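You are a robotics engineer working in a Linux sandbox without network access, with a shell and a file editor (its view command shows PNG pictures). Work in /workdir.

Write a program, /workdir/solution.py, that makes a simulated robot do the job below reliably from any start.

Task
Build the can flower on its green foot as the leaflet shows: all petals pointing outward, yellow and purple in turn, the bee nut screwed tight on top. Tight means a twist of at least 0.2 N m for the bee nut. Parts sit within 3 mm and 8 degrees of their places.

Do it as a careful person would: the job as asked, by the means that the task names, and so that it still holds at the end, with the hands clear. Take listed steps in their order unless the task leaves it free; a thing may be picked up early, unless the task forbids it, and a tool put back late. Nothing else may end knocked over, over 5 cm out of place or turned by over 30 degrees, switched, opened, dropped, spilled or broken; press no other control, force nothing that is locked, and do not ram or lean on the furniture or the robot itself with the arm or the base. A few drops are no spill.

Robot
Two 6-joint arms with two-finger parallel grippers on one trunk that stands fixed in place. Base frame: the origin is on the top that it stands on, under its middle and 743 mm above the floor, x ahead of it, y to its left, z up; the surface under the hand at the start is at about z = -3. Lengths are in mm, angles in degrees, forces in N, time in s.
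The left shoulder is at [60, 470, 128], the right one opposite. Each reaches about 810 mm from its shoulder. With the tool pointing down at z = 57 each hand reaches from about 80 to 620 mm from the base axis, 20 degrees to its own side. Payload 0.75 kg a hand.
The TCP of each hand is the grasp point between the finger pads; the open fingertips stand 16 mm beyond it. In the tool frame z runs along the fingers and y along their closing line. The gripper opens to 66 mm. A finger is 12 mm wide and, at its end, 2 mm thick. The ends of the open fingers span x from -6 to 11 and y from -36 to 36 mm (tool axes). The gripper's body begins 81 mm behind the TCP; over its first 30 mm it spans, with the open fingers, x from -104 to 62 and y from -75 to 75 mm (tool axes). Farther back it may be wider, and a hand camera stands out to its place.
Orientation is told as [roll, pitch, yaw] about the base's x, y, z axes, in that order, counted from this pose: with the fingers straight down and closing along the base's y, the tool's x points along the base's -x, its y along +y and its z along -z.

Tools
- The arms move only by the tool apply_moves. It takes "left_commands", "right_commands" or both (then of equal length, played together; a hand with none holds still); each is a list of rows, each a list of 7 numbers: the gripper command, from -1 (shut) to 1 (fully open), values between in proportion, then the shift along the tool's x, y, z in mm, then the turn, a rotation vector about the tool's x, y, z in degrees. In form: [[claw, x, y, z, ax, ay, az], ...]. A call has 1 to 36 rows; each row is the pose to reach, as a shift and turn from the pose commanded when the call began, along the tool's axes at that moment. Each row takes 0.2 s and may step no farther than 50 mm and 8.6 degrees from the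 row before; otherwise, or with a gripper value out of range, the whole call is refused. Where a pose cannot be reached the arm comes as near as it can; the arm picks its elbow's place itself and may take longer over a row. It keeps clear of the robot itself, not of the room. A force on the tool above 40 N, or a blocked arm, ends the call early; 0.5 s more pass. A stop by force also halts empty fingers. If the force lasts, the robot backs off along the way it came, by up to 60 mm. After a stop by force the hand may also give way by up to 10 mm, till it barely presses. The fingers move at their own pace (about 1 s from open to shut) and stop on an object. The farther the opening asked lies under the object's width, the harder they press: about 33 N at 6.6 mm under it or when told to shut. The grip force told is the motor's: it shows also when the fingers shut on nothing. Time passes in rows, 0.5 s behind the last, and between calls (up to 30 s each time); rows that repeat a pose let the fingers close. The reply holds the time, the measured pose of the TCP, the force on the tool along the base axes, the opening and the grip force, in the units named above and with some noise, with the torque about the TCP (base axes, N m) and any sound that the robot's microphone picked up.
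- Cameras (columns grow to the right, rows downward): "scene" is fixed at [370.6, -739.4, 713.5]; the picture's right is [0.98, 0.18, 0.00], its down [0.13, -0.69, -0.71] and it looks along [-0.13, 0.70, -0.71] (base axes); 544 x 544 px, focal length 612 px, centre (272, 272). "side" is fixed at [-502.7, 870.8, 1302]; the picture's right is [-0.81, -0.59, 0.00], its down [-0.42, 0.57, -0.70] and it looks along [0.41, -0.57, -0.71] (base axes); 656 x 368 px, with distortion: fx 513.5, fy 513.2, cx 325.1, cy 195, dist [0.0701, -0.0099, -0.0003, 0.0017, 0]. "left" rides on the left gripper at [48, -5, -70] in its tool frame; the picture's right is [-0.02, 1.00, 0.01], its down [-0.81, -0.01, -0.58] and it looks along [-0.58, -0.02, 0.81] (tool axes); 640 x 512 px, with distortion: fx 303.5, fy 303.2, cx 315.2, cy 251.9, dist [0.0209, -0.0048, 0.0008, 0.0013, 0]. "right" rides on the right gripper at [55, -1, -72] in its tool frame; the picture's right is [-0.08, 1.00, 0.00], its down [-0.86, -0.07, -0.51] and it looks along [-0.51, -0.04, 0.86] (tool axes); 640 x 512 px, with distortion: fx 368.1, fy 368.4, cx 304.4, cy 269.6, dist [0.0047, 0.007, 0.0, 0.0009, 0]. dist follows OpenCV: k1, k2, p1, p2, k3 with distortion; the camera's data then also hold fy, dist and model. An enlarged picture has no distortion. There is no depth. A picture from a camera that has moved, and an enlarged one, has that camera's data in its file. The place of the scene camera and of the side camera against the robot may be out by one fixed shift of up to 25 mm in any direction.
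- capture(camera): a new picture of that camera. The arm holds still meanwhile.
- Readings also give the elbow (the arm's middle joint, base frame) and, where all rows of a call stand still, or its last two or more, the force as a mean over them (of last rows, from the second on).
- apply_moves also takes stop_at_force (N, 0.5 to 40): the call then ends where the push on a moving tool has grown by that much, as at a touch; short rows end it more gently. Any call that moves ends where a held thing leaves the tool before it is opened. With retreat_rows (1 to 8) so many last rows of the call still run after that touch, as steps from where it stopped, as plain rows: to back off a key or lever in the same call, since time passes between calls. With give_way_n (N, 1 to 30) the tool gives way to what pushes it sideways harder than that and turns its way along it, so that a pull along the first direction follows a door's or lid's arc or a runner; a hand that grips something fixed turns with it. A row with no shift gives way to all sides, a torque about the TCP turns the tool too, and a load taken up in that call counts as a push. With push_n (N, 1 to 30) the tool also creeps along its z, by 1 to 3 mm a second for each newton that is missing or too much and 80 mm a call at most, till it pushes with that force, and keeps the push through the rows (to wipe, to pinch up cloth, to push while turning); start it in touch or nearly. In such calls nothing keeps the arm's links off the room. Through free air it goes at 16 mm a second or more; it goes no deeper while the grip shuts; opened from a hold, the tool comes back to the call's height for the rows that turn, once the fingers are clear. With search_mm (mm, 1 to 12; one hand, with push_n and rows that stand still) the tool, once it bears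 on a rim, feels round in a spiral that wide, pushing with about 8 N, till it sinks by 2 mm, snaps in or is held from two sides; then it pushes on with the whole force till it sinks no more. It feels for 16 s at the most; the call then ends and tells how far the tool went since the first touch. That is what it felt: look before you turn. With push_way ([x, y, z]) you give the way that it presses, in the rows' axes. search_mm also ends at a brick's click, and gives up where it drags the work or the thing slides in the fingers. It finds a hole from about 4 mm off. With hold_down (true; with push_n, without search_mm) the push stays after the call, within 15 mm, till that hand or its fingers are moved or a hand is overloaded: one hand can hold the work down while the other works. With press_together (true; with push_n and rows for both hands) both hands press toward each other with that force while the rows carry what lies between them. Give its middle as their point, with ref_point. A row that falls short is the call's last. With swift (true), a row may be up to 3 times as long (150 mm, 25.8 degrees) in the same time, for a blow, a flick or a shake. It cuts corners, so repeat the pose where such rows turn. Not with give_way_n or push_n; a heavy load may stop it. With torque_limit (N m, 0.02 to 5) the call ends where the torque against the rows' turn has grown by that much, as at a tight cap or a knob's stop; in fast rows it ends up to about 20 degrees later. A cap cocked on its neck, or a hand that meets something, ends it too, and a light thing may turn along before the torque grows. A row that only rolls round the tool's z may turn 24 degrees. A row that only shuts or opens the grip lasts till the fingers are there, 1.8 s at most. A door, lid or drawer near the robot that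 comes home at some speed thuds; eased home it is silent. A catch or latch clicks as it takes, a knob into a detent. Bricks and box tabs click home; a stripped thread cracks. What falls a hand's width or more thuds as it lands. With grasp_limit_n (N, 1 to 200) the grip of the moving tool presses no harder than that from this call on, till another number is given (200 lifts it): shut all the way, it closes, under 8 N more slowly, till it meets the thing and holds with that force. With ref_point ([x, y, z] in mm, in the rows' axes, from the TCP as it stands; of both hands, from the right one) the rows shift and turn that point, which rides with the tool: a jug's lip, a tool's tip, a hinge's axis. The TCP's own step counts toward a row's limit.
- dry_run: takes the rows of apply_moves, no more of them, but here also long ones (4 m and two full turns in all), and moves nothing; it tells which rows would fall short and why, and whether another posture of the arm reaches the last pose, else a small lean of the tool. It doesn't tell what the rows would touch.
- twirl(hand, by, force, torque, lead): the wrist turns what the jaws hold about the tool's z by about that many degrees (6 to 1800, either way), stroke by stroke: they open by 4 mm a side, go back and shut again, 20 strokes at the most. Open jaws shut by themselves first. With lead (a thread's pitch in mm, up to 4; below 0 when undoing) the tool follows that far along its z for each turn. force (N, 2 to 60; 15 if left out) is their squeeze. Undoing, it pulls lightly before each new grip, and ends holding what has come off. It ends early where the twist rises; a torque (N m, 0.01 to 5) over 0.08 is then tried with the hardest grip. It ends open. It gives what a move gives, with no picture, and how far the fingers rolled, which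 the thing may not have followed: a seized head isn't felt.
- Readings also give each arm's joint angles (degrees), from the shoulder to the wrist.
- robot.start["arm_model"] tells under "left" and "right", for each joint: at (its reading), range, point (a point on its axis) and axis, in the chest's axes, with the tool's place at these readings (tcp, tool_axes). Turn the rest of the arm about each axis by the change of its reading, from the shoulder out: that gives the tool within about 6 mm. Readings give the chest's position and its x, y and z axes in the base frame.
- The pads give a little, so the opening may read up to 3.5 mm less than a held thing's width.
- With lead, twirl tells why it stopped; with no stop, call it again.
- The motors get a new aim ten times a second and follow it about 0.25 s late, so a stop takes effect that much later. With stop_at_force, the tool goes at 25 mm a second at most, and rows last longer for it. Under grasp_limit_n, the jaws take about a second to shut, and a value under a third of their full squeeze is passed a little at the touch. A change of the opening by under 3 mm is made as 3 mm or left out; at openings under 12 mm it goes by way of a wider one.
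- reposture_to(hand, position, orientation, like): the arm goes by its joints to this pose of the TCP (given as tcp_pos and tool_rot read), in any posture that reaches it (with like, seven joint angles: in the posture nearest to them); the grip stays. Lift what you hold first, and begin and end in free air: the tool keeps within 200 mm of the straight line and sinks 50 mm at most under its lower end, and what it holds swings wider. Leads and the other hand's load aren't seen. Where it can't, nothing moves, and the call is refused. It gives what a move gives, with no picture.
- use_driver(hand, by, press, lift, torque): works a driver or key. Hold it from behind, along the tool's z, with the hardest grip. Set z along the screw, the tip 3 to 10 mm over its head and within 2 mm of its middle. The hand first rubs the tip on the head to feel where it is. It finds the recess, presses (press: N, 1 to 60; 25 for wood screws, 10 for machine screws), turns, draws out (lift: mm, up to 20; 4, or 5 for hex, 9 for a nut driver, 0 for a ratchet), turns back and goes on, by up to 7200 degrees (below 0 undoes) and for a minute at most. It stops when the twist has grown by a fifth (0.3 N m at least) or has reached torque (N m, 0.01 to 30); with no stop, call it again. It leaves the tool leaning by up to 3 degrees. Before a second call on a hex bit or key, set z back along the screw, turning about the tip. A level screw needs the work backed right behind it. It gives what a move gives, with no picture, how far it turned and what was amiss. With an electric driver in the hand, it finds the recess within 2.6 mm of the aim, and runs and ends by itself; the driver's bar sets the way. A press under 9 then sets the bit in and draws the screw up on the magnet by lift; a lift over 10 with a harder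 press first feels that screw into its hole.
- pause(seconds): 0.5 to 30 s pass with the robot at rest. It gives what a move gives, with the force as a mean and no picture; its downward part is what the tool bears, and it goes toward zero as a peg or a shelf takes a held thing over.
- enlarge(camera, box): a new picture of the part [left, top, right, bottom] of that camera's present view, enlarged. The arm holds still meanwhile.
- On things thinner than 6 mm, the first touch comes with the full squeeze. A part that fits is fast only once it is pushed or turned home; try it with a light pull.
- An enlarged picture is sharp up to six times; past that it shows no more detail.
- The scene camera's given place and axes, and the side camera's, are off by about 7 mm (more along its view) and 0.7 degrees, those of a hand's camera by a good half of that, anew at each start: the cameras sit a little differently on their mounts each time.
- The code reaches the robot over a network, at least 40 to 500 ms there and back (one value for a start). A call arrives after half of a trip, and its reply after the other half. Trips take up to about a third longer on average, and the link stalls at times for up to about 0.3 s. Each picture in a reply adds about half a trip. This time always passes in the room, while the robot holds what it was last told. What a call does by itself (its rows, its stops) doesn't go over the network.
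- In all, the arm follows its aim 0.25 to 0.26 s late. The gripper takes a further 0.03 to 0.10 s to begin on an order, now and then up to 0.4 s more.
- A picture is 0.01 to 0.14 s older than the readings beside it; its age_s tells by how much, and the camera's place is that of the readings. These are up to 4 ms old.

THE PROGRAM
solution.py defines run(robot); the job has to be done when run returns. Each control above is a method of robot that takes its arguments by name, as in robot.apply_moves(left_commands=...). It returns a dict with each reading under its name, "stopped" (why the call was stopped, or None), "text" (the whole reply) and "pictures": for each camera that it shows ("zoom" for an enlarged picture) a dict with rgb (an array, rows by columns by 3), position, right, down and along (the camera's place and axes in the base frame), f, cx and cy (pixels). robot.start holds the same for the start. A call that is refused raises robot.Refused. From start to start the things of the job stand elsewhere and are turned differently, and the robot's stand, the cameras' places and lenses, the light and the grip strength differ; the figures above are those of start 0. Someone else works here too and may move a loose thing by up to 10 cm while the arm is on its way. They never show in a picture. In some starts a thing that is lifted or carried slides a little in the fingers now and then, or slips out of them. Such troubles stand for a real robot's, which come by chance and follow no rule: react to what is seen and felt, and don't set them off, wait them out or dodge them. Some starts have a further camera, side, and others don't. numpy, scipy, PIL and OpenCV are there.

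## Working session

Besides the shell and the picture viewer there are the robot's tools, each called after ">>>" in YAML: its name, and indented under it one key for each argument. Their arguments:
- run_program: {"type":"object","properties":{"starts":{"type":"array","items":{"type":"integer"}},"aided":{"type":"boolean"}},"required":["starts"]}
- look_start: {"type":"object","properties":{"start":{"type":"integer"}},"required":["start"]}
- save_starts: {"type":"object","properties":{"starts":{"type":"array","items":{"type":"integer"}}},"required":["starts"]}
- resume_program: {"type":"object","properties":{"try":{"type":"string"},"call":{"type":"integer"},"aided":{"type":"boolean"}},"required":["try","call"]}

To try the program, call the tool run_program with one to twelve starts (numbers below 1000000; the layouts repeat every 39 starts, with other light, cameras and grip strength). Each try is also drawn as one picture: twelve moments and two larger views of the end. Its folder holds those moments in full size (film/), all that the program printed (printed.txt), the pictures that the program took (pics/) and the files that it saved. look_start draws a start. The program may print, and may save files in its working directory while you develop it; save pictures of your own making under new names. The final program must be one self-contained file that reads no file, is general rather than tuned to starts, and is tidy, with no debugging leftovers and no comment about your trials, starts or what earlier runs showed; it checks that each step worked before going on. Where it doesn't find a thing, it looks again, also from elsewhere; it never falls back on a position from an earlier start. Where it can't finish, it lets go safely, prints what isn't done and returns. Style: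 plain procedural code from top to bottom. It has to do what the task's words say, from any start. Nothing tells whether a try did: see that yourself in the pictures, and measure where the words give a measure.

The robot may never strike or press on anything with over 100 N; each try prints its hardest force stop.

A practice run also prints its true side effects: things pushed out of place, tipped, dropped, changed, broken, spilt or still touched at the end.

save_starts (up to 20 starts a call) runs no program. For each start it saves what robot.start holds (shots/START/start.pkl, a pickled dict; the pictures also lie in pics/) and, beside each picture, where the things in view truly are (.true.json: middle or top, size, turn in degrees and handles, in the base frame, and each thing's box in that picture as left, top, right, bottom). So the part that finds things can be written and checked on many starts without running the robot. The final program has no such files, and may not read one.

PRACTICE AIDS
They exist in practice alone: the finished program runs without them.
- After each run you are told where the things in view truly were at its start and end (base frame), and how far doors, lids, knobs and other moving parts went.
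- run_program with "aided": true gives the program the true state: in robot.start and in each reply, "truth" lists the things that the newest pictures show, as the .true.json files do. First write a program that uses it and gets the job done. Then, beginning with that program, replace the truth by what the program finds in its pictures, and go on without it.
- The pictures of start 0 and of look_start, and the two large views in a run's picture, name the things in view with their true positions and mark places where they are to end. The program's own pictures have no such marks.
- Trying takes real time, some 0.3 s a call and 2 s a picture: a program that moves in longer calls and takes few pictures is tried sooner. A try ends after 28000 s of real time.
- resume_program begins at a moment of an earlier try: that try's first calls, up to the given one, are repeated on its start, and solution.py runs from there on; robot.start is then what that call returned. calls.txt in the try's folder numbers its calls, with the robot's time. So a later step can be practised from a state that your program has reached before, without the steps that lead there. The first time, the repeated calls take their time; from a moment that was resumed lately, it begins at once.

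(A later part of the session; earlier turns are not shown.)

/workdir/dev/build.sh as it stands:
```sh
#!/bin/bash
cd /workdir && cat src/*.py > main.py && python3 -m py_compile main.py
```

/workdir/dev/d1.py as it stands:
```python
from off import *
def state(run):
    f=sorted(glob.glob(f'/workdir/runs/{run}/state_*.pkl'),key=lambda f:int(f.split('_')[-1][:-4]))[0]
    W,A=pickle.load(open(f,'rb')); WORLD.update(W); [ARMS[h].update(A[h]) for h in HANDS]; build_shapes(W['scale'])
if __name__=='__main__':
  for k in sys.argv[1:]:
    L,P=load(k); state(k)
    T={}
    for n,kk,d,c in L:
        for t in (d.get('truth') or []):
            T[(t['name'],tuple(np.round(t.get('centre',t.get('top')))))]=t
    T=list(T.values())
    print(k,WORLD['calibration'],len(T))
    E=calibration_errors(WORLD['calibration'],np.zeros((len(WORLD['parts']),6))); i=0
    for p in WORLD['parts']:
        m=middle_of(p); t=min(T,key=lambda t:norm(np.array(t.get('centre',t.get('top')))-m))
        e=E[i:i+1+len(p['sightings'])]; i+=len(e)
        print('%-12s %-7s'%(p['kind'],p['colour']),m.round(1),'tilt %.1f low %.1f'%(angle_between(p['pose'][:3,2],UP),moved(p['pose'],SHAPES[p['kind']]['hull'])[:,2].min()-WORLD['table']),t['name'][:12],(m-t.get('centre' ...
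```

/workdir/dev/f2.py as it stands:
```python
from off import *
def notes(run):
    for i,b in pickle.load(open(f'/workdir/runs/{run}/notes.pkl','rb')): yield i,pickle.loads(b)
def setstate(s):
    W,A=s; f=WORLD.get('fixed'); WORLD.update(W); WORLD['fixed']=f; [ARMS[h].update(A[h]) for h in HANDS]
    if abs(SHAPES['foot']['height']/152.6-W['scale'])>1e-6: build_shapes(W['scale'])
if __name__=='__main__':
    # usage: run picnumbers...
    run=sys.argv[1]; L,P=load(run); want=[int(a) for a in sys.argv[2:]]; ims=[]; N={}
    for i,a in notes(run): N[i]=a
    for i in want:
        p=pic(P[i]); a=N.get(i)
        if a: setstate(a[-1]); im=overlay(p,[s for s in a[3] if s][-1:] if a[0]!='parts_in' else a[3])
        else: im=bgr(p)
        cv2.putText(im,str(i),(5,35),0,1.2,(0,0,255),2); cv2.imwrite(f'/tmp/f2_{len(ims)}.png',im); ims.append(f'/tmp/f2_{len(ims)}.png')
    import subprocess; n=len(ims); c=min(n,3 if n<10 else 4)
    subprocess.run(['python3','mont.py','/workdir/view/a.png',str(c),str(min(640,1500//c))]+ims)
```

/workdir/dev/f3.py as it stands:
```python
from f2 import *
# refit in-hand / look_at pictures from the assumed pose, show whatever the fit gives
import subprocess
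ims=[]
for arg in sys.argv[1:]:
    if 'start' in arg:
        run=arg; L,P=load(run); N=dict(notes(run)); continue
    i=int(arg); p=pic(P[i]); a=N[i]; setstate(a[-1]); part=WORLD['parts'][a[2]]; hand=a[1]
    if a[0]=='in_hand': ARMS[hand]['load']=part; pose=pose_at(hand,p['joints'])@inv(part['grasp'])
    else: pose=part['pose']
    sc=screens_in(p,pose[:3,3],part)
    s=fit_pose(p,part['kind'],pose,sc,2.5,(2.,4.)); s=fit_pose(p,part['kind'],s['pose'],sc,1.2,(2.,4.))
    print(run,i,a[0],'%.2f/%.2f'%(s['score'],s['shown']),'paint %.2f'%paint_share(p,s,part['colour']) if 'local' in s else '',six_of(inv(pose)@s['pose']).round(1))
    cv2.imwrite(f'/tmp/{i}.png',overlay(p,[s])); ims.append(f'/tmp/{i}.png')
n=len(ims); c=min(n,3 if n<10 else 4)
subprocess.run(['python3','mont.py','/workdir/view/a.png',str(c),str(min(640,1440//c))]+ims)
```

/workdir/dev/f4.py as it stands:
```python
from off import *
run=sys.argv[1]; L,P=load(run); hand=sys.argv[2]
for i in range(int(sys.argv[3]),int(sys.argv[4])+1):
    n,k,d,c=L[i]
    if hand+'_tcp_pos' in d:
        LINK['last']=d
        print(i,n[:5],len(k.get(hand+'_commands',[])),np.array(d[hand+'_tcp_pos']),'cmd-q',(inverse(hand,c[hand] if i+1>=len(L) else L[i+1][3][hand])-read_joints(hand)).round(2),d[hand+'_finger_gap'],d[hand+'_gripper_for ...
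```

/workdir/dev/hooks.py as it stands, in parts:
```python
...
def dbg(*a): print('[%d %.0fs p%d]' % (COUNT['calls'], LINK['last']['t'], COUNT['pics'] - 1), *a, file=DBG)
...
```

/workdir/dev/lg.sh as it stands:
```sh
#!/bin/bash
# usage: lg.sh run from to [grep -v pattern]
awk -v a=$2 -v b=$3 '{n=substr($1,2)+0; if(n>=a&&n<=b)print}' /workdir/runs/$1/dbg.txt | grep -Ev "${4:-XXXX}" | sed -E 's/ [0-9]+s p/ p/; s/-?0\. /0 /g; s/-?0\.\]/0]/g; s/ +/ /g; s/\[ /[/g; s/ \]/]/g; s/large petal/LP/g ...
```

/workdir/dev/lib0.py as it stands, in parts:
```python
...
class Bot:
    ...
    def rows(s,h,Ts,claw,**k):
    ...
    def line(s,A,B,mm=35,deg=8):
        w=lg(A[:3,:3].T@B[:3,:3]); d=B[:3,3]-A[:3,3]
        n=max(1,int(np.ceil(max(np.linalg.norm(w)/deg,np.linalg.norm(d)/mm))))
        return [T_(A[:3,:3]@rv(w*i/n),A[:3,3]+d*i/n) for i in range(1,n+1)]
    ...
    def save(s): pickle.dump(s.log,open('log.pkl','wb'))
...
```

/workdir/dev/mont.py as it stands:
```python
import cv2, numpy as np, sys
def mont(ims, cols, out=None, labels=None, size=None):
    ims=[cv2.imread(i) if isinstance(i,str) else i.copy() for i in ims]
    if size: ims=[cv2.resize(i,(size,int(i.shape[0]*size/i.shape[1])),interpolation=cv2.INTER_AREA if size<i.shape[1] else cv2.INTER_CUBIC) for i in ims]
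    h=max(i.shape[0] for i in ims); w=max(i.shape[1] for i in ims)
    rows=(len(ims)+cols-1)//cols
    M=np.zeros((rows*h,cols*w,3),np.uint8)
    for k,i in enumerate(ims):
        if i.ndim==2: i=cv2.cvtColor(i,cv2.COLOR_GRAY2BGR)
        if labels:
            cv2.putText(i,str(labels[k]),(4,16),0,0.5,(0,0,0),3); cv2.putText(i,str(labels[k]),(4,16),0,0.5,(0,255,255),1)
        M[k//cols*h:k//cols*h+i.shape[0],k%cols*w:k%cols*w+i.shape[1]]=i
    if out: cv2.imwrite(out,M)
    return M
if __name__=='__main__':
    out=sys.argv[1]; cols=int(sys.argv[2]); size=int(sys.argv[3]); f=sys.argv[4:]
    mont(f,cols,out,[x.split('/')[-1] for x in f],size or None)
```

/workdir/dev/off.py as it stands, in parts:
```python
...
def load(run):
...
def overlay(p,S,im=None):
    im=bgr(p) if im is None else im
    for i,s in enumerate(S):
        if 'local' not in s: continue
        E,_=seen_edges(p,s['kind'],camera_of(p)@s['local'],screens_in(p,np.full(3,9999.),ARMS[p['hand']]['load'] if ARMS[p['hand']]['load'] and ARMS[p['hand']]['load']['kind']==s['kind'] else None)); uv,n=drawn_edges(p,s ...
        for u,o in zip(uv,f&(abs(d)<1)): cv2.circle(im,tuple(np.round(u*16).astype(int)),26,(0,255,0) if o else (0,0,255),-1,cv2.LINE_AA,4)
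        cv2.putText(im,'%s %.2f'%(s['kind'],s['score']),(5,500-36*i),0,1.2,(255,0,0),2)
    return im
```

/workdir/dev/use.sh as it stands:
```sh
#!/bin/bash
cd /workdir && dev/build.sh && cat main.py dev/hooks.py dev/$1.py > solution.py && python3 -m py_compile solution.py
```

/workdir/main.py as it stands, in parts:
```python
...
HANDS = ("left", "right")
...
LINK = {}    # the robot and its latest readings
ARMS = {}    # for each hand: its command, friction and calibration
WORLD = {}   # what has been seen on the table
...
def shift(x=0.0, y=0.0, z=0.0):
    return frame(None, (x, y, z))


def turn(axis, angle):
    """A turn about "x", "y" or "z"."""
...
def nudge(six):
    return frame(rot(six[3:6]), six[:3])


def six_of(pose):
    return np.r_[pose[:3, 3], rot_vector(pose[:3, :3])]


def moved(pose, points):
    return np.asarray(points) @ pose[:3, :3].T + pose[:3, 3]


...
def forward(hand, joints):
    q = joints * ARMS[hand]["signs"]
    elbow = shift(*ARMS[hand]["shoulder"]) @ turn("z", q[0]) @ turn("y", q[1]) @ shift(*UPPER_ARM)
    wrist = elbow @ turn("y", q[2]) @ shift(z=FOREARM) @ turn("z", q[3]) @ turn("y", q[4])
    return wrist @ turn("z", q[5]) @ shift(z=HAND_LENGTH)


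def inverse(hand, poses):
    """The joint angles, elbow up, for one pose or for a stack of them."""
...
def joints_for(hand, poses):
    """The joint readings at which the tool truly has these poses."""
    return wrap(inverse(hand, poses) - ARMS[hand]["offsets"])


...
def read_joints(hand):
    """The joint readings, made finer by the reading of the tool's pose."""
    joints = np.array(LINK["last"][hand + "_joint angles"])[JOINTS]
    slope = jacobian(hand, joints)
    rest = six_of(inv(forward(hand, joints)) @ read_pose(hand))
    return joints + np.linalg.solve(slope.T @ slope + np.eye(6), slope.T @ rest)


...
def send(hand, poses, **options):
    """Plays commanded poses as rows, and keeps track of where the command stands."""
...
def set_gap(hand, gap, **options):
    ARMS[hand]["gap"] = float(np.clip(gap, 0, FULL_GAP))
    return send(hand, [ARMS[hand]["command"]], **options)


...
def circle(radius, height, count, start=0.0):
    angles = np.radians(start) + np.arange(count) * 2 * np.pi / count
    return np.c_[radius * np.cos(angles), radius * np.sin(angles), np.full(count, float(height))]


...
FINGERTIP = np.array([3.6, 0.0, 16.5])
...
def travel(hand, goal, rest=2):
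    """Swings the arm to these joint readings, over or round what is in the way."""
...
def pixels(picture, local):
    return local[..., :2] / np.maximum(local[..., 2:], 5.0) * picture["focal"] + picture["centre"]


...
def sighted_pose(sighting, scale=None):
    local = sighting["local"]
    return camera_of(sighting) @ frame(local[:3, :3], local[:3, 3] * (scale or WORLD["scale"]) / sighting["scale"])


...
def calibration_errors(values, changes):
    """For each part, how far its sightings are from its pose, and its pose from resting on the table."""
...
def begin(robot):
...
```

```bash
cd /workdir/dev && export OMP_NUM_THREADS=1 && python3 - <<'E'
s=open('off.py').read()
s=s.replace("    for i,s in enumerate(S):\n","""    for side in (-1,1):
        rim=FINGERTIP+[0,side*p['gap']/2,0]+np.array([[-7.5,.56*side,-8],[-5.1,0,0],[5.1,0,0],[8.05,.56*side,-8]])
        cv2.polylines(im,[np.round(16*pixels(p,moved(inv(ARMS[p['hand']]['mount']),rim))).astype(np.int32)],False,(255,255,0),1,cv2.LINE_AA,4)
    for i,s in enumerate(S):\n""")
open('off.py','w').write(s)
E
python3 f3.py 017_start1 211 212 223 224 243 247; python3 - <<'E'
import sys; sys.path.insert(0,'/workdir/dev')
from d1 import *
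L,P=load('017_start1'); state('017_start1')
E=calibration_errors(WORLD['calibration'],np.zeros((len(WORLD['parts']),6)))
for h in HANDS: print(h,six_of(ARMS[h]['sighted_mount']@inv(ARMS[h]['told_mount'])))
for p in WORLD['parts']:
    for s in p['sightings']:
        if s['hand']=='right': print('%-12s'%p['kind'],p['pose'][:3,3].round(),(sighted_pose(s)-p['pose'])[:3,3].round(1),'%.2f'%s['score'],''.join(s['hand'][0] for s in p['sightings']),s['joints'].round())
E
```

```text
017_start1 211 look_at 0.87/1.00 paint 0.79 [ 0.5  1.8  5.1  0.8 -0.1  0.2]
017_start1 212 look_at 0.82/1.00 paint 0.75 [-0.5 -0.4 -0.1 -0.4  0.2 -0.1]
017_start1 223 look_at 0.89/1.00 paint 0.39 [ 1.7 -0.6 -0.4  0.6  1.   0.1]
017_start1 224 in_hand 0.97/0.52 paint 0.57 [ 0.3  0.9 -0.5  0.  -0.  -0.1]
017_start1 243 look_at 0.90/1.00 paint 0.56 [-0.1  0.8  0.1  0.2  0.2 -0.9]
017_start1 247 look_at 0.85/0.99 paint 0.79 [ 2.2  5.7 -7.3 -0.6  0.1 -0.1]
left [ 3.77  2.93 -3.78  0.   -0.   -0.01]
right [ 1.6   0.58 -0.99  0.    0.   -0.  ]
foot         [384. 237.  -3.] [ 0.1  0.4 -0.6] 0.89 lllr [  65.   11.   64.  -29.   81. -151.]
bead         [402. 141.  -3.] [ 4.9  6.2 -7.2] 0.76 lllrrl [  76.  -40.  129.   -7.   37. -158.]
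bead         [402. 141.  -3.] [ 0.5  3.2 -4.7] 0.75 lllrrl [  65.   11.   64.  -29.   81. -151.]
bead         [192. -45.  -3.] [ 0.8  2.4 -2.2] 0.82 rrlr [  76.  -40.  129.   -7.   37. -158.]
bead         [192. -45.  -3.] [ 0.4 -0.1  0.6] 0.77 rrlr [ 45.  33.  31.  25. 107. 132.]
bead         [192. -45.  -3.] [ -0.3   9.6 -10.3] 0.67 rrlr [-26. -41. 120.  35. 115.  45.]
large disc   [284.  59.  -3.] [1.  0.1 1.8] 0.94 rllr [ 45.  33.  31.  25. 107. 132.]
large disc   [284.  59.  -3.] [ 0.9  1.7 -2.1] 0.89 rllr [  76.  -40.  129.   -7.   37. -158.]
large petal  [338. -94.   7.] [-0.1  3.6 -1.9] 0.86 rllrrr [-26. -41. 120.  35. 115.  45.]
large petal  [338. -94.   7.] [ 2.  -0.3  1.2] 0.80 rllrrr [ 45.  33.  31.  25. 107. 132.]
large petal  [338. -94.   7.] [-0.4 -0.3  0.1] 0.78 rllrrr [ 30. -10. 105.  10.  40. 120.]
large petal  [338. -94.   7.] [-0.2 -0.   0.2] 0.76 rllrrr [  65.   11.   64.  -29.   81. -151.]
large petal  [ 465. -123.    6.] [-0.  -0.   0.3] 0.86 rrl [  65.   11.   64.  -29.   81. -151.]
large petal  [ 465. -123.    6.] [-0.8 -0.7  1.1] 0.84 rrl [ 30. -10. 105.  10.  40. 120.]
large petal  [65. 77.  8.] [ 2.7 -0.8  2.4] 0.90 llrrl [ 45.  33.  31.  25. 107. 132.]
large petal  [65. 77.  8.] [ 1.3  2.7 -3.2] 0.88 llrrl [  76.  -40.  129.   -7.   37. -158.]
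large petal  [366.  12.   7.] [-0.3 -0.   1. ] 0.95 rlrll [  65.   11.   64.  -29.   81. -151.]
large petal  [366.  12.   7.] [ 0.3  0.5 -0.6] 0.91 rlrll [  76.  -40.  129.   -7.   37. -158.]
large petal  [ 214. -127.    9.] [-0.1 -0.3  1. ] 0.94 rlr [  65.   11.   64.  -29.   81. -151.]
large petal  [ 214. -127.    9.] [ 0.5  4.1 -4.5] 0.90 rlr [-26. -41. 120.  35. 115.  45.]
small disc   [140. 228.  -3.] [ 1.9  2.6 -3.5] 0.89 lllr [  76.  -40.  129.   -7.   37. -158.]
small petal  [411. 106.   6.] [-0.1  0.2  0.5] 0.93 rlrll [  65.   11.   64.  -29.   81. -151.]
small petal  [411. 106.   6.] [ 2.1  2.6 -3.4] 0.91 rlrll [  76.  -40.  129.   -7.   37. -158.]
small petal  [453.  39.   6.] [-0.  -0.1  0.4] 0.88 lrlrl [  65.   11.   64.  -29.   81. -151.]
small petal  [453.  39.   6.] [ 1.2  1.4 -1.8] 0.80 lrlrl [  76.  -40.  129.   -7.   37. -158.]
bee          [301. 147.  -3.] [-1.2 -3.9  3.2] 0.82 rrll [  76.  -40.  129.   -7.   37. -158.]
bee          [301. 147.  -3.] [ 0.2 -1.4  5.1] 0.80 rrll [  65.   11.   64.  -29.   81. -151.]
```

View /workdir/view/a.png

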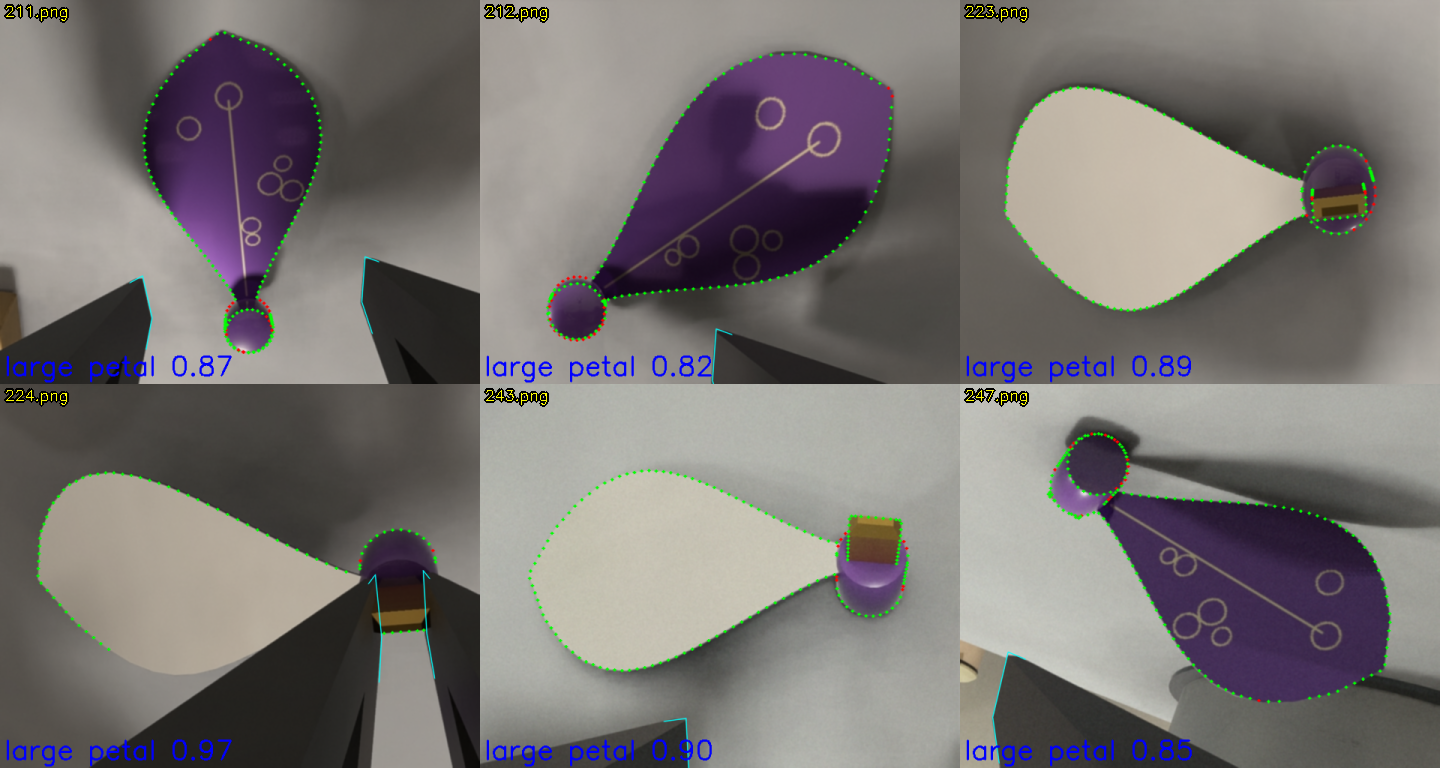

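```bash
cd /workdir && cat > dev/picks.py <<'E'
import sys,re
for run in sys.argv[1:]:
    L=open(f'/workdir/runs/{run}/dbg.txt').read().split('\n'); print(run)
    for i,l in enumerate(L):
        if 'MOVE' in l and 'loose' in l and ('petal' in l or 'bee' in l):
            blk=[]
            for m in L[i+1:]:
                if 'MOVE' in m: break
                blk.append(m)
            se=[m for m in blk if 'settle' in m]; ih=[m for m in blk if 'in_hand' in m or 'STOPPED' in m]
            if se: print(re.sub(r' +',' ',' '.join([l.split()[0][1:],l.split()[4][0],l[l.index('tilt'):l.index('steps')],se[-1][se[-1].rindex('['):],(ih[0].split()[2]+ih[0][ih[0].index(']')+11:][:90]) if ih else '']).replace("'",'').replace('[ ','[').replace('True','')))
E
python3 dev/picks.py 017_start29 017_start22 017_start0
```

```text
017_start29
210 s tilt 0 0.7 l az -180 lean -16 [0.7 -0.1 0.4] p164] [0.99/0.59] gap 9.6 [-0.4 -0.4 -0. ] [1. -0. -0.5]
309 l tilt 23 0.0 r az 0 lean -0 [0. -0. 0.3] p183] [0.86/0.39] gap 9.6 [-0.3 -0. 0.2] [-0.6 -0.3 -0.4]
335 l tilt 22 0.0 r az -180 lean -0 [0.2 0.4 0.3] p188] [0.94/0.60] gap 9.6 [-0.6 0. -0.6] [-1.2 -0.2 0.5]
359 l tilt 22 0.6 r az -180 lean -0 [-0. -0.6 -0.5] p193] [0.93/0.59] gap 9.6 [0.9 0.1 -0.1] [-1.9 0.3 0.9]
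389 l tilt 0 0.8 r az -180 lean 8 [-0.6 0.2 0.1] p198] [0.96/0.59] gap 9.6 [-0.1 -0.2 -0.5] [0.3 -0. 0. ]
417 l tilt 23 0.6 r az -180 lean 8 [0.4 0.2 0.5] p203] [0.93/0.59] gap 9.6 [0.3 -0.1 -0.5] [0.2 0. -0.1]
446 l tilt 23 3.6 r az 0 lean -35 [-0.3 -0.9 0.1] p208] [0.79/0.42] gap 9.6 [0.4 -0.3 -0.3] [0.7 0.1 -0. ]
483 l tilt 23 4.9 r az 165 lean 8 [0.1 0.2 0. ] p219] [0.92/0.61] gap 9.6 [0. -0.1 -1.8] [-0.7 0.4 0.1]
562 s tilt 26 1.0 r az 150 lean -0 [-0.1 1.3 0.7] 
593 s tilt 92 9.4 r az 90 lean -65 [-0.7 0.4 1.2] p247] [0.79/0.68] gap 9.6 [1.4 0.3 -0.9] [0.7 -0.7 2.5]
622 s tilt 1 0.2 l az 150 lean -8 [-0.3 -0. -0.7] 
644 s tilt 90 9.7 l az 75 lean 65 [-0.7 0.5 0.5] p260] [0.95/0.30] gap 9.6 [-0.2 -0.2 -0.1] [0. -1. -0.5]
668 s tilt 1 0.2 r az -15 lean -0 [0.6 0.1 -0.2] p265] [0.91/0.50] gap 9.6 [0. 0. 0.] [-1. 0.3 -0.3]
699 s tilt 0 0.2 l az 15 lean 8 [-0.4 0.7 -0.2] p270] [0.87/0.50] gap 9.6 [0. -0.3 -0.4] [0.9 0.4 -1.9]
732 s tilt 0 1.0 l az -15 lean -16 [0.4 -0.9 0.8] p277] [0.93/0.50] gap 9.6 [-0.1 -0.1 -0.2] [-0.6 1.3 0.2]
760 s tilt 0 1.9 l az 165 lean 16 [1.3 -1.9 5.3] 
782 s tilt 178 16.3 l az 90 lean 126 [0.1 0.5 -0.7] p287] [0.87/0.73] gap 6.2 [0.1 -0.2 0.2] [0.6 -1.3 0.3]
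800 s tilt 90 18.9 l az -105 lean -54 [-0.7 -0.5 -0.8] p291] [0.87/0.55] gap 9.6 [0.5 -0. -0.5] [-0.9 -0.7 1.3]
832 s tilt 90 16.5 l az 105 lean -54 [0.1 0.6 -0.6] p300] [0.88/0.57] gap 9.6 [0.9 -0.3 -0.7] [-0.4 -0.5 -1.1]
871 s tilt 90 18.8 l az -105 lean -54 [-0.6 -0.5 0.3] p314] [0.89/0.49] gap 9.6 [-0.3 -0.3 -0.9] [2.8 -0.8 1.1]
017_start22
206 l tilt 23 0.0 l az 0 lean -0 [-0.2 0.3 -0.3] p161] [0.86/0.42] gap 10.4 [-0.4 -0.3 0.5] [0.7 -0.1 0.3]
222 b tilt 0 0.0 l az 30 lean -0 [-0.5 -0.3 0.3] p164] [0.80/0.60] gap 24.1 [-0.4 -0.3 0.9] [0. -1.6 0. ]
336 l tilt 90 7.2 r az 105 lean -65 [0.1 0.7 -0.1] p182] [0.73/0.70, 0.83/0.76] gap 10.1 [-0.3 0.1 0.9] [-9. 3.3 -3.7]
396 l tilt 175 15.6 r az 90 lean 126 [0.6 -0.6 0.5] p191] [0.76/0.89] gap 6.7 [-0.3 -0.1 0.4] [0.4 0.1 0. ]
414 l tilt 90 24.1 r az -105 lean -65 [0.7 0.4 -0.7] p195] [0.70/0.68, 0.75/0.68] gap 10.1 [-0.2 -0. 0.1] [3.3 1.8 0.7]
429 l tilt 90 7.7 l az 75 lean 65 [0.6 -0.7 0.9] p198] [0.85/0.41] gap 10.1 [-0.6 -0.2 -0.4] [0.3 -0.5 -0.3]
463 l tilt 23 0.0 l az 165 lean -0 [-0. 0.5 -0.1] p203] [0.95/0.70] gap 10.1 [-0. -0.3 -0.1] [-0.1 0.6 1.2]
496 l tilt 23 0.2 l az -15 lean -0 [-0.1 -0.4 1.7] p208] [0.91/0.52] gap 10.4 [-0.3 -0.1 0. ] [-0.9 0.1 -1.2]
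532 l tilt 23 2.6 l az -180 lean 35 [0.5 0.6 0.1] p213] [0.89/0.81] gap 10.1 [-0.2 -0.5 1.1] [1.4 1.2 -0. ]
563 l tilt 23 5.7 r az -90 lean -35 [-3.4 -2.8 -3.3] p218] False [None, None] gap 10.1 [0. 0. 0.] [0. 0. 0.]
605 l tilt 22 0.0 l az -180 lean -0 [-0.2 -0.7 0.3] p228] [0.92/0.74] gap 10.4 [0.1 -0.4 -0.9] [1.2 -0.1 1. ]
721 s tilt 0 0.0 l az 0 lean -0 [-0.3 0.1 -0.3] p247] [0.88/0.46] gap 10.4 [0.8 -0.2 0.2] [-0.4 0.4 -1.2]
750 s tilt 1 0.0 l az 0 lean -0 [-0.7 -0.3 -0.6] p252] [0.91/0.47] gap 10.4 [0.1 -0.2 0.6] [0.2 -0. 0.2]
775 s tilt 1 0.0 l az 0 lean -0 [0.3 -0.5 0.2] p257] [0.91/0.47] gap 10.4 [-0.1 -0.1 0.1] [-1. 0.1 -0.4]
798 s tilt 0 0.0 l az 0 lean -0 [0.9 -0.3 -0.4] p262] [0.90/0.48] gap 10.4 [-0. -0.2 0. ] [-0.1 0.1 -0.1]
829 s tilt 1 0.0 l az 0 lean -0 [-0.4 0.8 -0.2] p267] [0.85/0.47] gap 10.4 [-0. -0.3 0. ] [0.6 -0.1 0.5]
854 s tilt 1 0.0 l az 165 lean -0 [-0.4 -0. 0.9] p272] [0.93/0.74] gap 10.4 [0.2 -0.2 0.2] [-1. -0.2 0.2]
017_start0
299 l tilt 175 14.9 r az -90 lean -138 [-0.6 -0.5 -0.4] p190] False [None, None] gap 6.5 [0. 0. 0.] [0. 0. 0.]
323 l tilt 90 8.0 r az -105 lean -65 [-0.5 -0.6 -0.4] p194] [0.77/0.78] gap 9.9 [-0.5 -0.3 1.1] [2.7 1.6 -0.2]
363 l tilt 23 0.0 l az 165 lean -0 [-0.8 -0.4 0.8] p205] [0.97/0.61] gap 10.2 [-0.1 -0. 0.2] [2.1 -0.5 -1. ]
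388 l tilt 23 0.0 r az -180 lean -0 [-0. -0.1 -0.1] p210] [0.92/0.71] gap 10.2 [0.2 -0.3 0.1] [1. -0.1 -0.4]
413 l tilt 23 0.0 r az 0 lean -0 [-0.1 0.1 -0.2] p215] [0.90/0.38] gap 10.2 [-0.1 -0.1 0.7] [-0.5 -0.3 -0.2]
443 l tilt 22 0.0 r az -180 lean -0 [0.3 0.2 -0.2] p220] [0.95/0.71] gap 10.2 [-0.1 -0. -0.4] [-1.4 0.1 0.8]
473 l tilt 22 0.0 r az -180 lean -0 [-0.6 -0.1 0.3] p225] [0.94/0.71] gap 10.2 [0.2 -0.1 -0.5] [-1. -0.1 0.2]
510 l tilt 90 25.5 r az 75 lean 65 [-0.2 -0.1 0.2] p232] [0.93/0.42] gap 10.2 [-0.6 -0.1 0.4] [0.2 -0.4 -0.1]
530 l tilt 90 13.0 l az 75 lean 42 [-0. -0.1 0.5] p235] [0.83/0.37] gap 9.9 [-0.1 0.2 0.2] [0.2 -0.6 0.1]
```

```bash
cd /workdir && dev/lg.sh 017_start29 562 594 'parts_in|STEP'; dev/lg.sh 017_start29 622 645 'parts_in|STEP';  dev/lg.sh 017_start29 760 783 'parts_in|STEP'; cd dev; python3 f4.py 017_start29 right 568 579;  python3 f4.py 017_start29 left 627 634; python3 f4.py 017_start29 left 766 777
```

```text
[562 p232] look_at small disc T [0.92/0.89] [0.2 -0.4 -1.4] [0.2 0.2 0.1]
[562 p232] MOVE SP teal loose [222. -94. 5.] tilt 26 1.0 r az 150 lean -0 steps 1 4
[564 p233] look_at SP T [0.85/1.00] [2.1 0.2 0.1] [-0.1 0 0.4]
[569 p233] settle T 3 [0.1 -1.7 3.6] [-0.4 -0.3 -1.6]
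[575 p233] settle False 5 [0 -0.5 3.3] [-0.1 1.3 0.7]
[579 p233] NOTE_SLIP right None calls 2
[593 p245] SEARCH SP T calls 14
[593 p245] MOVE SP teal loose [242. -91. -1.] tilt 92 9.4 r az 90 lean -65 steps 1 0
[622 p250] look_at SP T [0.75/0.84] [-0.9 1.1 0.4] [0.1 0 2.8]
[622 p250] MOVE SP teal loose [192. 51. 4.] tilt 1 0.2 l az 150 lean -8 steps 1 2
[625 p251] look_at SP T [0.88/0.97] [-1.9 -0.8 0.6] [0.6 0.3 -0.2]
[629 p251] settle T 2 [-0.8 3.2 -1.] [0.3 0 0.2]
[631 p251] settle T 1 [0.9 2.1 0.6] [-0.3 0 -0.7]
[635 p251] NOTE_SLIP left None calls 2
[644 p258] SEARCH SP T calls 9
[644 p258] MOVE SP teal loose [204. 57. 0] tilt 90 9.7 l az 75 lean 65 steps 1 0
[760 p280] look_at SP T [0.87/0.91] [-0.7 1. 0.4] [0 0 -0.1]
[760 p280] MOVE SP teal loose [258. 307. 5.] tilt 0 1.9 l az 165 lean 16 steps 1 0
[762 p281] look_at SP T [0.85/1.00] [0.2 0.5 0.4] [-0.1 -0.3 -0.1]
[766 p281] settle T 2 [-1.1 0.2 2.6] [-0.3 0 0.7]
[772 p281] settle False 5 [-1.6 -0.2 0.7] [1.3 -1.9 5.3]
[776 p281] NOTE_SLIP left None calls 2
[782 p285] SEARCH SP T calls 6
[782 p285] MOVE SP teal loose [253. 278. 6.] tilt 178 16.3 l az 90 lean 126 steps 2 
568 apply 1 [220.9 -80.9  41.9] cmd-q [-0.23 -1.08 -0.53  0.27 -0.23 -0.06] 19.4 0.1 [1.8, 4.3, -4.8] [  66.   37.   74.    4.   95. -142.]
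569 apply 1 [220.3 -81.3  36.8] cmd-q [-0.16  0.4  -0.26  0.13 -0.51  0.04] 19.4 0.0 [-5.6, -11.0, -0.2] 
570 apply 4 [218.  -86.2  31. ] cmd-q [-0.02 -0.95  0.06 -0.13 -0.68  0.06] 19.4 0.0 [5.1, 12.8, -3.0] 
571 apply 1 [217.3 -86.   26.7] cmd-q [-0.16  0.75 -0.59  0.02 -0.46  0.15] 19.4 0.1 [-3.5, -10.6, 2.0] 
572 apply 1 [219.  -85.   27.4] cmd-q [-0.17 -1.27 -0.29  0.15 -0.54  0.28] 19.4 0.0 [0.7, 1.8, -5.6] 
573 apply 1 [219.1 -85.5  29.2] cmd-q [ 0.11 -1.17  0.34 -0.1  -0.73 -0.06] 19.4 0.0 [6.6, 13.4, -3.6] 
574 apply 1 [216.8 -86.7  24.6] cmd-q [-0.05  0.5   0.04  0.06 -0.6   0.14] 19.4 0.1 [-1.9, -3.2, 2.2] 
575 apply 1 [217.9 -84.3  28.4] cmd-q [-0.31 -1.46 -0.14  0.11 -0.57  0.08] 19.4 0.1 [0.8, 1.8, -6.1] 
576 apply 1 [218.5 -83.9  31.1] cmd-q [-0.24 -1.11 -0.11  0.08 -0.62  0.17] 0.0 27.9 [1.5, 3.9, -0.4] 
577 apply 5 [219.  -83.4  51.5] cmd-q [-0.14 -1.28 -0.35  0.1  -0.2   0.28] 0.0 27.9 [1.0, 1.6, -6.2] 
578 apply 1 [219.3 -82.9  53.8] cmd-q [-0.15 -1.23  0.04  0.12 -0.64  0.31] 19.0 0.0 [0.4, 1.3, -4.9] 
579 apply 4 [223.4 -74.6  72.6] cmd-q [-0.32  0.62 -0.61  0.08 -0.09  0.37] 19.0 0.1 [-5.6, -11.2, -0.4] 
627 apply 4 [190.5  68.   36.1] cmd-q [ 0.06  0.53 -0.1   0.45 -0.68 -0.14] 19.2 0.1 [0.1, 2.4, 1.1] [ 70.  20. 100.   5.  58. -51.]
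628 apply 1 [190.8  65.7  37.1] cmd-q [-0.17  0.46 -0.62  0.51 -0.79 -0.36] 19.2 0.0 [-3.1, 9.9, 0.3] 
629 apply 1 [191.6  64.9  37.3] cmd-q [-0.07  0.3  -0.55  0.23 -0.92  0.05] 19.2 0.1 [-1.5, 3.3, -0.5] 
630 apply 4 [191.2  65.5  25.8] cmd-q [ 0.32  0.79 -0.21  0.04 -0.73  0.46] 19.2 0.1 [0.6, -0.8, 3.9] 
631 apply 1 [190.1  63.3  24.6] cmd-q [ 0.23  0.51 -0.7  -0.02 -0.8   0.25] 19.2 0.1 [-3.1, 10.9, -0.2] 
632 apply 1 [190.2  62.9  24.5] cmd-q [ 0.22  0.42 -0.56  0.01 -0.88  0.23] 0.0 24.4 [-1.5, 6.0, -0.1] 
633 apply 5 [191.5  61.6  49.7] cmd-q [ 0.05 -0.92 -0.63  0.22 -0.7   0.24] 0.0 23.8 [0.1, -0.1, -7.4] 
634 apply 1 [191.7  61.1  50.1] cmd-q [ 0.05 -0.92 -0.54  0.22 -0.69  0.25] 19.0 0.1 [-0.1, 0.1, -6.9] 
766 apply 1 [244.7 324.3  35. ] cmd-q [ 0.8   1.24 -0.07 -0.94 -1.05  1.9 ] 18.7 0.1 [-3.1, 3.4, 2.1] [  45.  -16.  149.  -14.   36. -148.]
767 apply 4 [246.5 322.7  23.7] cmd-q [ 0.3   1.5   0.37 -1.2  -1.53  1.99] 18.7 0.1 [0.3, -0.4, 6.1] 
768 apply 1 [247.6 324.1  23.1] cmd-q [ 0.45  1.54 -0.22 -1.04 -1.63  1.72] 18.7 0.1 [-3.3, 3.2, 3.1] 
769 apply 1 [247.1 323.2  22.4] cmd-q [ 0.43  1.45 -0.32 -0.55 -1.61  1.06] 18.7 0.1 [-3.6, 4.9, 1.0] 
770 apply 1 [248.3 322.5  24.2] cmd-q [ 0.31  0.51 -0.28 -0.65 -1.53  1.38] 18.7 0.0 [0.9, 0.1, -6.2] 
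771 apply 1 [247.6 323.2  22.1] cmd-q [ 0.31  1.42 -0.08 -0.63 -1.57  1.23] 18.7 0.0 [-2.9, 2.7, 1.5] 
772 apply 1 [249.3 321.2  27.9] cmd-q [ 0.07  0.55 -0.06 -0.35 -1.68  0.56] 18.7 0.0 [1.7, -0.5, -7.2] 
773 apply 1 [249.6 319.9  30.1] cmd-q [ 0.12  1.08 -0.05 -0.8  -1.59  1.54] 0.0 25.5 [1.0, -3.2, -2.2] 
774 apply 5 [250.3 318.7  53. ] cmd-q [ 0.12  0.37 -0.27 -0.32 -1.25  0.75] 0.0 25.6 [-0.5, -0.9, -7.0] 
775 apply 1 [250.4 318.6  54.2] cmd-q [ 0.32  0.71 -0.28 -0.72 -1.26  1.27] 19.0 0.1 [0.3, -1.0, -7.0] 
776 apply 4 [244.9 322.4  77.7] cmd-q [ 0.57  0.21 -0.22 -0.31 -1.08  1.29] 19.0 0.1 [0.6, 0.8, -7.5] 
777 apply 16 [280.6 359.2 217.8] cmd-q [-0.03 -0.17  0.56  0.36 -1.19  0.18] 19.0 0.0 [-8.1, 1.7, -4.9] 
```

```bash
cd /workdir/dev && export OMP_NUM_THREADS=1 && cat > f5.py <<'E'
from off import *
D=[]
for run in ['017_start29','017_start22','017_start0','017_start1','016_start9']:
    L,P=load(run); prev={}
    for i,(n,k,d,c) in enumerate(L):
        if n!='apply_moves': continue
        h='left' if 'left_commands' in k else 'right'; rows=np.array(k[h+'_commands']); LINK['last']=d
        cmds=inverse(h,np.array([c[h]]+[c[h]@nudge(r[1:]) for r in rows])); q=read_joints(h)
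        mv=np.abs(np.diff(cmds,axis=0)).max(1)>1e-5
        e=dict(run=run,i=i,h=h,c0=cmds[0],c=cmds[-1],cmds=cmds,q=q,nm=mv.sum(),rest=len(mv)-mv.sum(),t=d['t'],prev=prev.get(h),stop=d['stopped'],gap=d[h+'_finger_gap'],claw=rows[-1,0])
        prev[h]=e; D.append(e)
for e in D:
    p=e.pop('prev'); e['p']=None if p is None else {k:v for k,v in p.items() if k!='p'}
pickle.dump(D,open('/tmp/D.pkl','wb'))
E
python3 f5.py; cat > f6.py <<'E'
import pickle,numpy as np
np.set_printoptions(precision=2,suppress=True,linewidth=200)
D=pickle.load(open('/tmp/D.pkl','rb'))
for nm1,r in ((1,0),(0,1)):
    X=[(e['q']-e['p']['q']) for e in D if e['p'] and e['nm']==0 and e['p']['rest']==r and (e['p']['nm']==1)==nm1 and e['claw']<-.99]
    print('creep after nm1',nm1,'rest',r,len(X),np.sqrt(np.mean(np.square(X),0)))
S=[e for e in D if e['p'] and e['nm']==1 and e['rest']==0 and e['i']==e['p']['i']+1]
print(len(S),np.median([e['t']-e['p']['t'] for e in S]))
import cv2
im=np.full((800,1500,3),255,np.uint8)
for j in range(6):
    ox,oy=250+500*(j%3),200+400*(j//3)
    cv2.line(im,(ox-240,oy),(ox+240,oy),(0,0,0));cv2.line(im,(ox,oy-190),(ox,oy+190),(0,0,0))
    for t in (-2,-1,1,2): cv2.line(im,(ox+100*t,oy-5),(ox+100*t,oy+5),(0,0,0))
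    for t in (-.5,.5): cv2.line(im,(ox-5,oy+int(200*t)),(ox+5,oy+int(200*t)),(0,0,0))
    for e in S:
        x=(e['c']-e['p']['q'])[j]; y=(e['q']-e['p']['q'])[j]
        cv2.circle(im,(int(ox+100*x),int(oy-200*y)),2,{'017_start29':(255,0,0),'017_start22':(0,160,0),'017_start0':(0,0,255),'017_start1':(0,160,200)}.get(e['run'],(160,0,160)),-1)
cv2.imwrite('/workdir/view/a.png',im)
E
python3 f6.py
```

```text
creep after nm1 1 rest 0 62 [0.06 0.13 0.12 0.16 0.16 0.24]
creep after nm1 0 rest 1 21 [0.06 0.09 0.11 0.16 0.14 0.17]
699 0.8000000000000114
```

View /workdir/view/a.png

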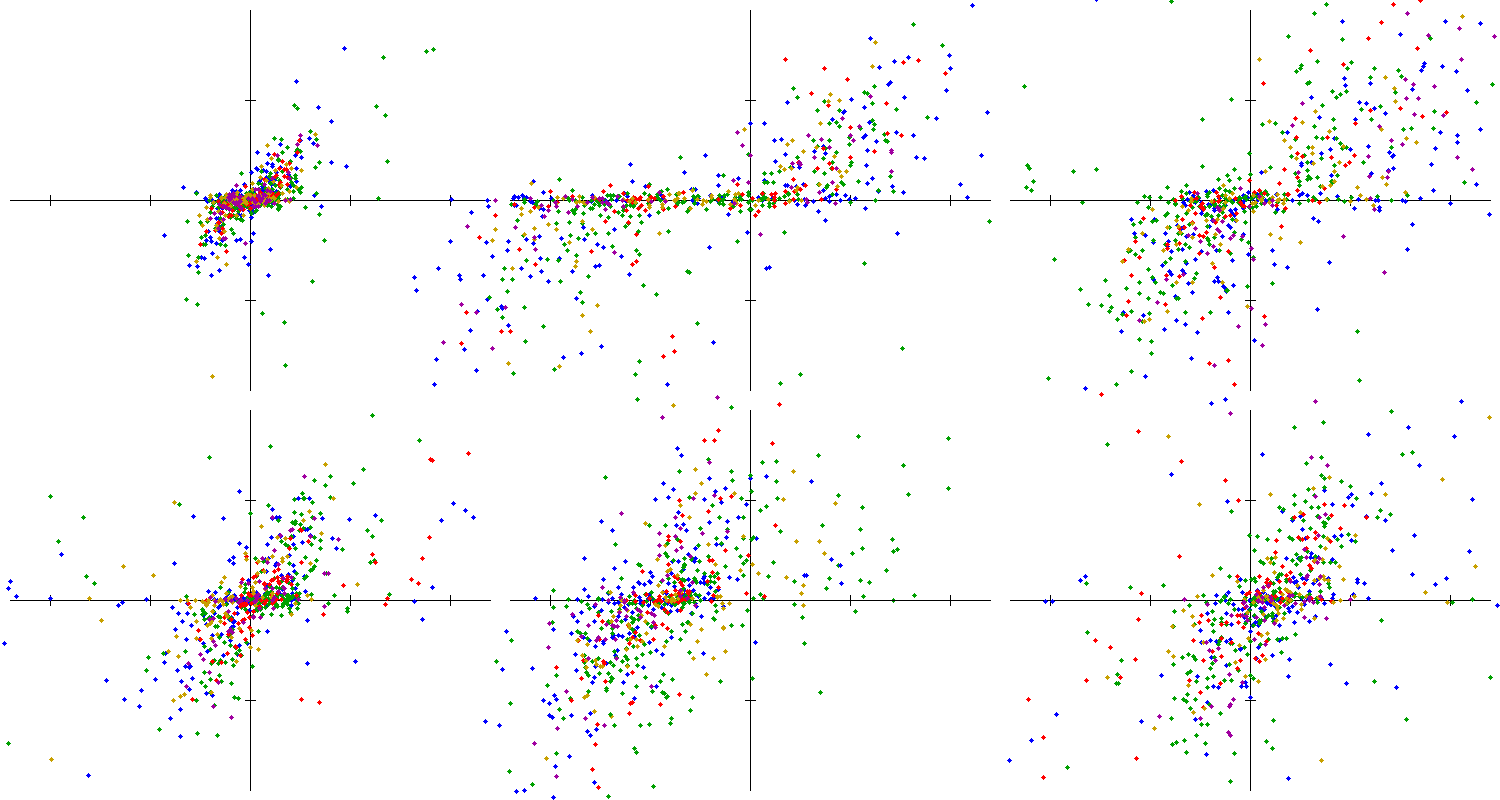

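```bash
cd /workdir && cat > dev/e8.py <<'E'
def run(robot):
    begin(robot); h='left'
    travel(h,joints_for(h,shift(300,200,120)@turn('y',180)))
    def rec(tag,f,n=16):
        Q=[read_joints(h)-inverse(h,ARMS[h]['command'])]
        for i in range(n):
            f(i); Q.append(read_joints(h)-inverse(h,ARMS[h]['command']))
        Q=np.array(Q); dbg(tag,'step rms',np.sqrt((np.diff(Q[2:],axis=0)**2).mean(0)),'sd',Q[2:].std(0),'roll',Q[:9,5])
    S=lambda P:send(h,P); C=lambda:ARMS[h]['command']
    rec('still',lambda i:S([C()]),8)
    for a in (.02,.1,.3,1,4):
        rec('z %.2f'%a,lambda i:S([shift(z=a*(-1)**i)@C()]))
    rec('still',lambda i:S([C()]),8)
    rec('z 1 in 10 rows',lambda i:S([shift(z=.1*k*(-1)**i)@C() for k in range(1,11)]),10)
    rec('z 4 in 10 rows',lambda i:S([shift(z=.4*k*(-1)**i)@C() for k in range(1,11)]),10)
    rec('z 4 rest 6',lambda i:S([shift(z=4*(-1)**i)@C()]*7),10)
    rec('gap',lambda i:set_gap(h,20+10*(i%2)),10)
    rec('shut',lambda i:set_gap(h,20*(i%2)),10)
E
dev/use.sh e8
```

```text
(no output)
```

>>> run_program:
  starts: [29]
  aided: true

```text
start 29: the program ran to its end; ended at 180 s after 149 calls; force stops 0; side effects: none; picture: runs/018_start29/film.png
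truly, at the start (base frame, mm): flower foot middle [378.0, 0.0, 68.0], turned 170.0 degrees; long stem bead middle [422.0, 68.0, 7.0], turned 114.0 degrees; pair of leaves middle [477.0, -63.0, 2.0], turned -93.0 degrees; long stem bead middle [265.0, 21.0, 7.0], turned -67.0 degrees; large slotted disc middle [341.0, 101.0, 7.0], turned -3.0 degrees; spacer bead middle [246.0, -14.0, 3.0], turned 162.0 degrees; small slotted disc middle [277.0, -154.0, 7.0], turned -157.0 degrees; domed bead middle [519.0, -314.0, 2.0], turned 78.0 degrees; large petal middle [159.0, -139.0, -1.0], turned -92.0 degrees; large petal middle [377.0, -321.0, 15.0], turned -95.0 degrees; large petal middle [199.0, -398.0, -1.0], turned -121.0 degrees; large petal middle [109.0, -255.0, -1.0], turned 140.0 degrees; large petal middle [358.0, -123.0, -1.0], turned -161.0 degrees; large petal middle [451.0, -199.0, -1.0], turned 95.0 degrees; small petal middle [149.0, -36.0, 7.0], turned 64.0 degrees; small petal middle [188.0, 241.0, 7.0], turned -7.0 degrees
truly, at the end (base frame, mm): flower foot middle [378.0, 0.0, 68.0], turned 170.0 degrees; long stem bead middle [422.0, 68.0, 7.0], turned 114.0 degrees; pair of leaves middle [477.0, -63.0, 2.0], turned -93.0 degrees; long stem bead middle [265.0, 21.0, 7.0], turned -67.0 degrees; large slotted disc middle [341.0, 101.0, 7.0], turned -3.0 degrees; spacer bead middle [246.0, -14.0, 3.0], turned 162.0 degrees; small slotted disc middle [277.0, -154.0, 7.0], turned -157.0 degrees; domed bead middle [519.0, -314.0, 2.0], turned 78.0 degrees; large petal middle [159.0, -139.0, -1.0], turned -92.0 degrees; large petal middle [377.0, -321.0, 15.0], turned -95.0 degrees; large petal middle [199.0, -398.0, -1.0], turned -121.0 degrees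; large petal middle [109.0, -255.0, -1.0], turned 140.0 degrees; large petal middle [358.0, -123.0, -1.0], turned -161.0 degrees; large petal middle [451.0, -199.0, -1.0], turned 95.0 degrees; small petal middle [149.0, -36.0, 7.0], turned 64.0 degrees; small petal middle [188.0, 241.0, 7.0], turned -7.0 degrees
```

```bash
cd /workdir && cat $(ls -d runs/*_start29 | tail -1)/dbg.txt | sed -E 's/ +/ /g'
```

```text
[11 15s p-1] still step rms [0. 0. 0. 0. 0. 0.] sd [0. 0. 0. 0. 0. 0.] roll [-0.51 -0.51 -0.51 -0.51 -0.51 -0.51 -0.51 -0.51 -0.51]
[27 28s p-1] z 0.02 step rms [0. 0. 0. 0. 0. 0.] sd [0. 0. 0. 0. 0. 0.] roll [-0.51 -0.51 -0.51 -0.51 -0.51 -0.51 -0.51 -0.51 -0.51]
[43 41s p-1] z 0.10 step rms [0.01 0.01 0.01 0. 0.02 0.03] sd [0.01 0.01 0.01 0. 0.01 0.05] roll [-0.51 -0.51 -0.51 -0.51 -0.51 -0.51 -0.41 -0.41 -0.41]
[59 54s p-1] z 0.30 step rms [0. 0.02 0.03 0. 0.06 0. ] sd [0. 0.01 0.02 0. 0.03 0. ] roll [-0.4 -0.4 -0.4 -0.4 -0.4 -0.4 -0.41 -0.41 -0.41]
[75 67s p-1] z 1.00 step rms [0.01 0.07 0.12 0. 0.19 0. ] sd [0.01 0.03 0.06 0. 0.09 0.01] roll [-0.41 -0.41 -0.39 -0.39 -0.38 -0.37 -0.37 -0.37 -0.37]
[91 80s p-1] z 4.00 step rms [0.02 0.27 0.47 0.02 0.48 0.01] sd [0.01 0.13 0.23 0.01 0.24 0.01] roll [-0.37 -0.38 -0.38 -0.37 -0.37 -0.36 -0.38 -0.37 -0.38]
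[99 86s p-1] still step rms [0. 0. 0. 0. 0. 0.] sd [0. 0. 0. 0. 0. 0.] roll [-0.38 -0.38 -0.38 -0.38 -0.38 -0.38 -0.38 -0.38 -0.38]
[109 112s p-1] z 1 in 10 rows step rms [0. 0.07 0.12 0. 0.18 0. ] sd [0. 0.03 0.06 0. 0.09 0. ] roll [-0.38 -0.38 -0.38 -0.38 -0.38 -0.38 -0.38 -0.38 -0.38]
[119 138s p-1] z 4 in 10 rows step rms [0.02 0.25 0.5 0.03 0.4 0.01] sd [0.01 0.13 0.25 0.02 0.2 0.01] roll [-0.38 -0.38 -0.38 -0.38 -0.37 -0.37 -0.38 -0.37 -0.37]
[129 158s p-1] z 4 rest 6 step rms [0.01 0.26 0.49 0.02 0.55 0. ] sd [0.01 0.13 0.25 0.02 0.27 0. ] roll [-0.37 -0.37 -0.37 -0.37 -0.37 -0.37 -0.37 -0.37 -0.37]
[139 168s p-1] gap step rms [0.01 0.02 0.03 0.03 0.16 0.05] sd [0.01 0.03 0.03 0.05 0.19 0.04] roll [-0.37 -0.09 -0.11 -0.2 -0.15 -0.16 -0.16 -0.17 -0.17]
[149 180s p-1] shut step rms [0.01 0.01 0.01 0.05 0.01 0.05] sd [0.01 0.01 0.01 0.05 0.01 0.03] roll [-0.28 -0.2 -0.2 -0.2 -0.21 -0.21 -0.22 -0.22 -0.17]
```

```bash
cd /workdir && cat > dev/e8.py <<'E'
def run(robot):
    begin(robot); h='left'
    travel(h,joints_for(h,shift(300,200,120)@turn('y',180)))
    S=lambda P:send(h,P); C=lambda:ARMS[h]['command']; R=lambda:read_joints(h)-inverse(h,C())
    for step in (.6,2,5,20):
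        Q=[]
        for i in range(18):
            n=int(round(20/step)); S([shift(z=20*k/n*(-1)**i)@C() for k in range(1,n+1)]); Q.append(R())
        Q=np.array(Q[2:]); dbg('stroke',step,'up',Q[0::2].mean(0),Q[0::2].std(0),'down',Q[1::2].mean(0),Q[1::2].std(0))
    for step,n in ((.05,50),(-.05,70),(.2,25),(-.2,25)):
        Q=[]
        for i in range(n):
            S([forward(h,inverse(h,C())+step*np.array([1,1,-1,1,1,1]))]); Q.append(R())
        Q=np.array(Q); np.save('ramp%.2f.npy'%step,Q); Q=Q[-14:]; dbg('ramp',step,Q.mean(0),Q.std(0),np.diff(Q,axis=0).std(0))
E
dev/use.sh e8
```

```text
(no output)
```

>>> resume_program:
  try: "018_start29"
  call: 0

```text
refused: call: 1 to 149 in that try
```

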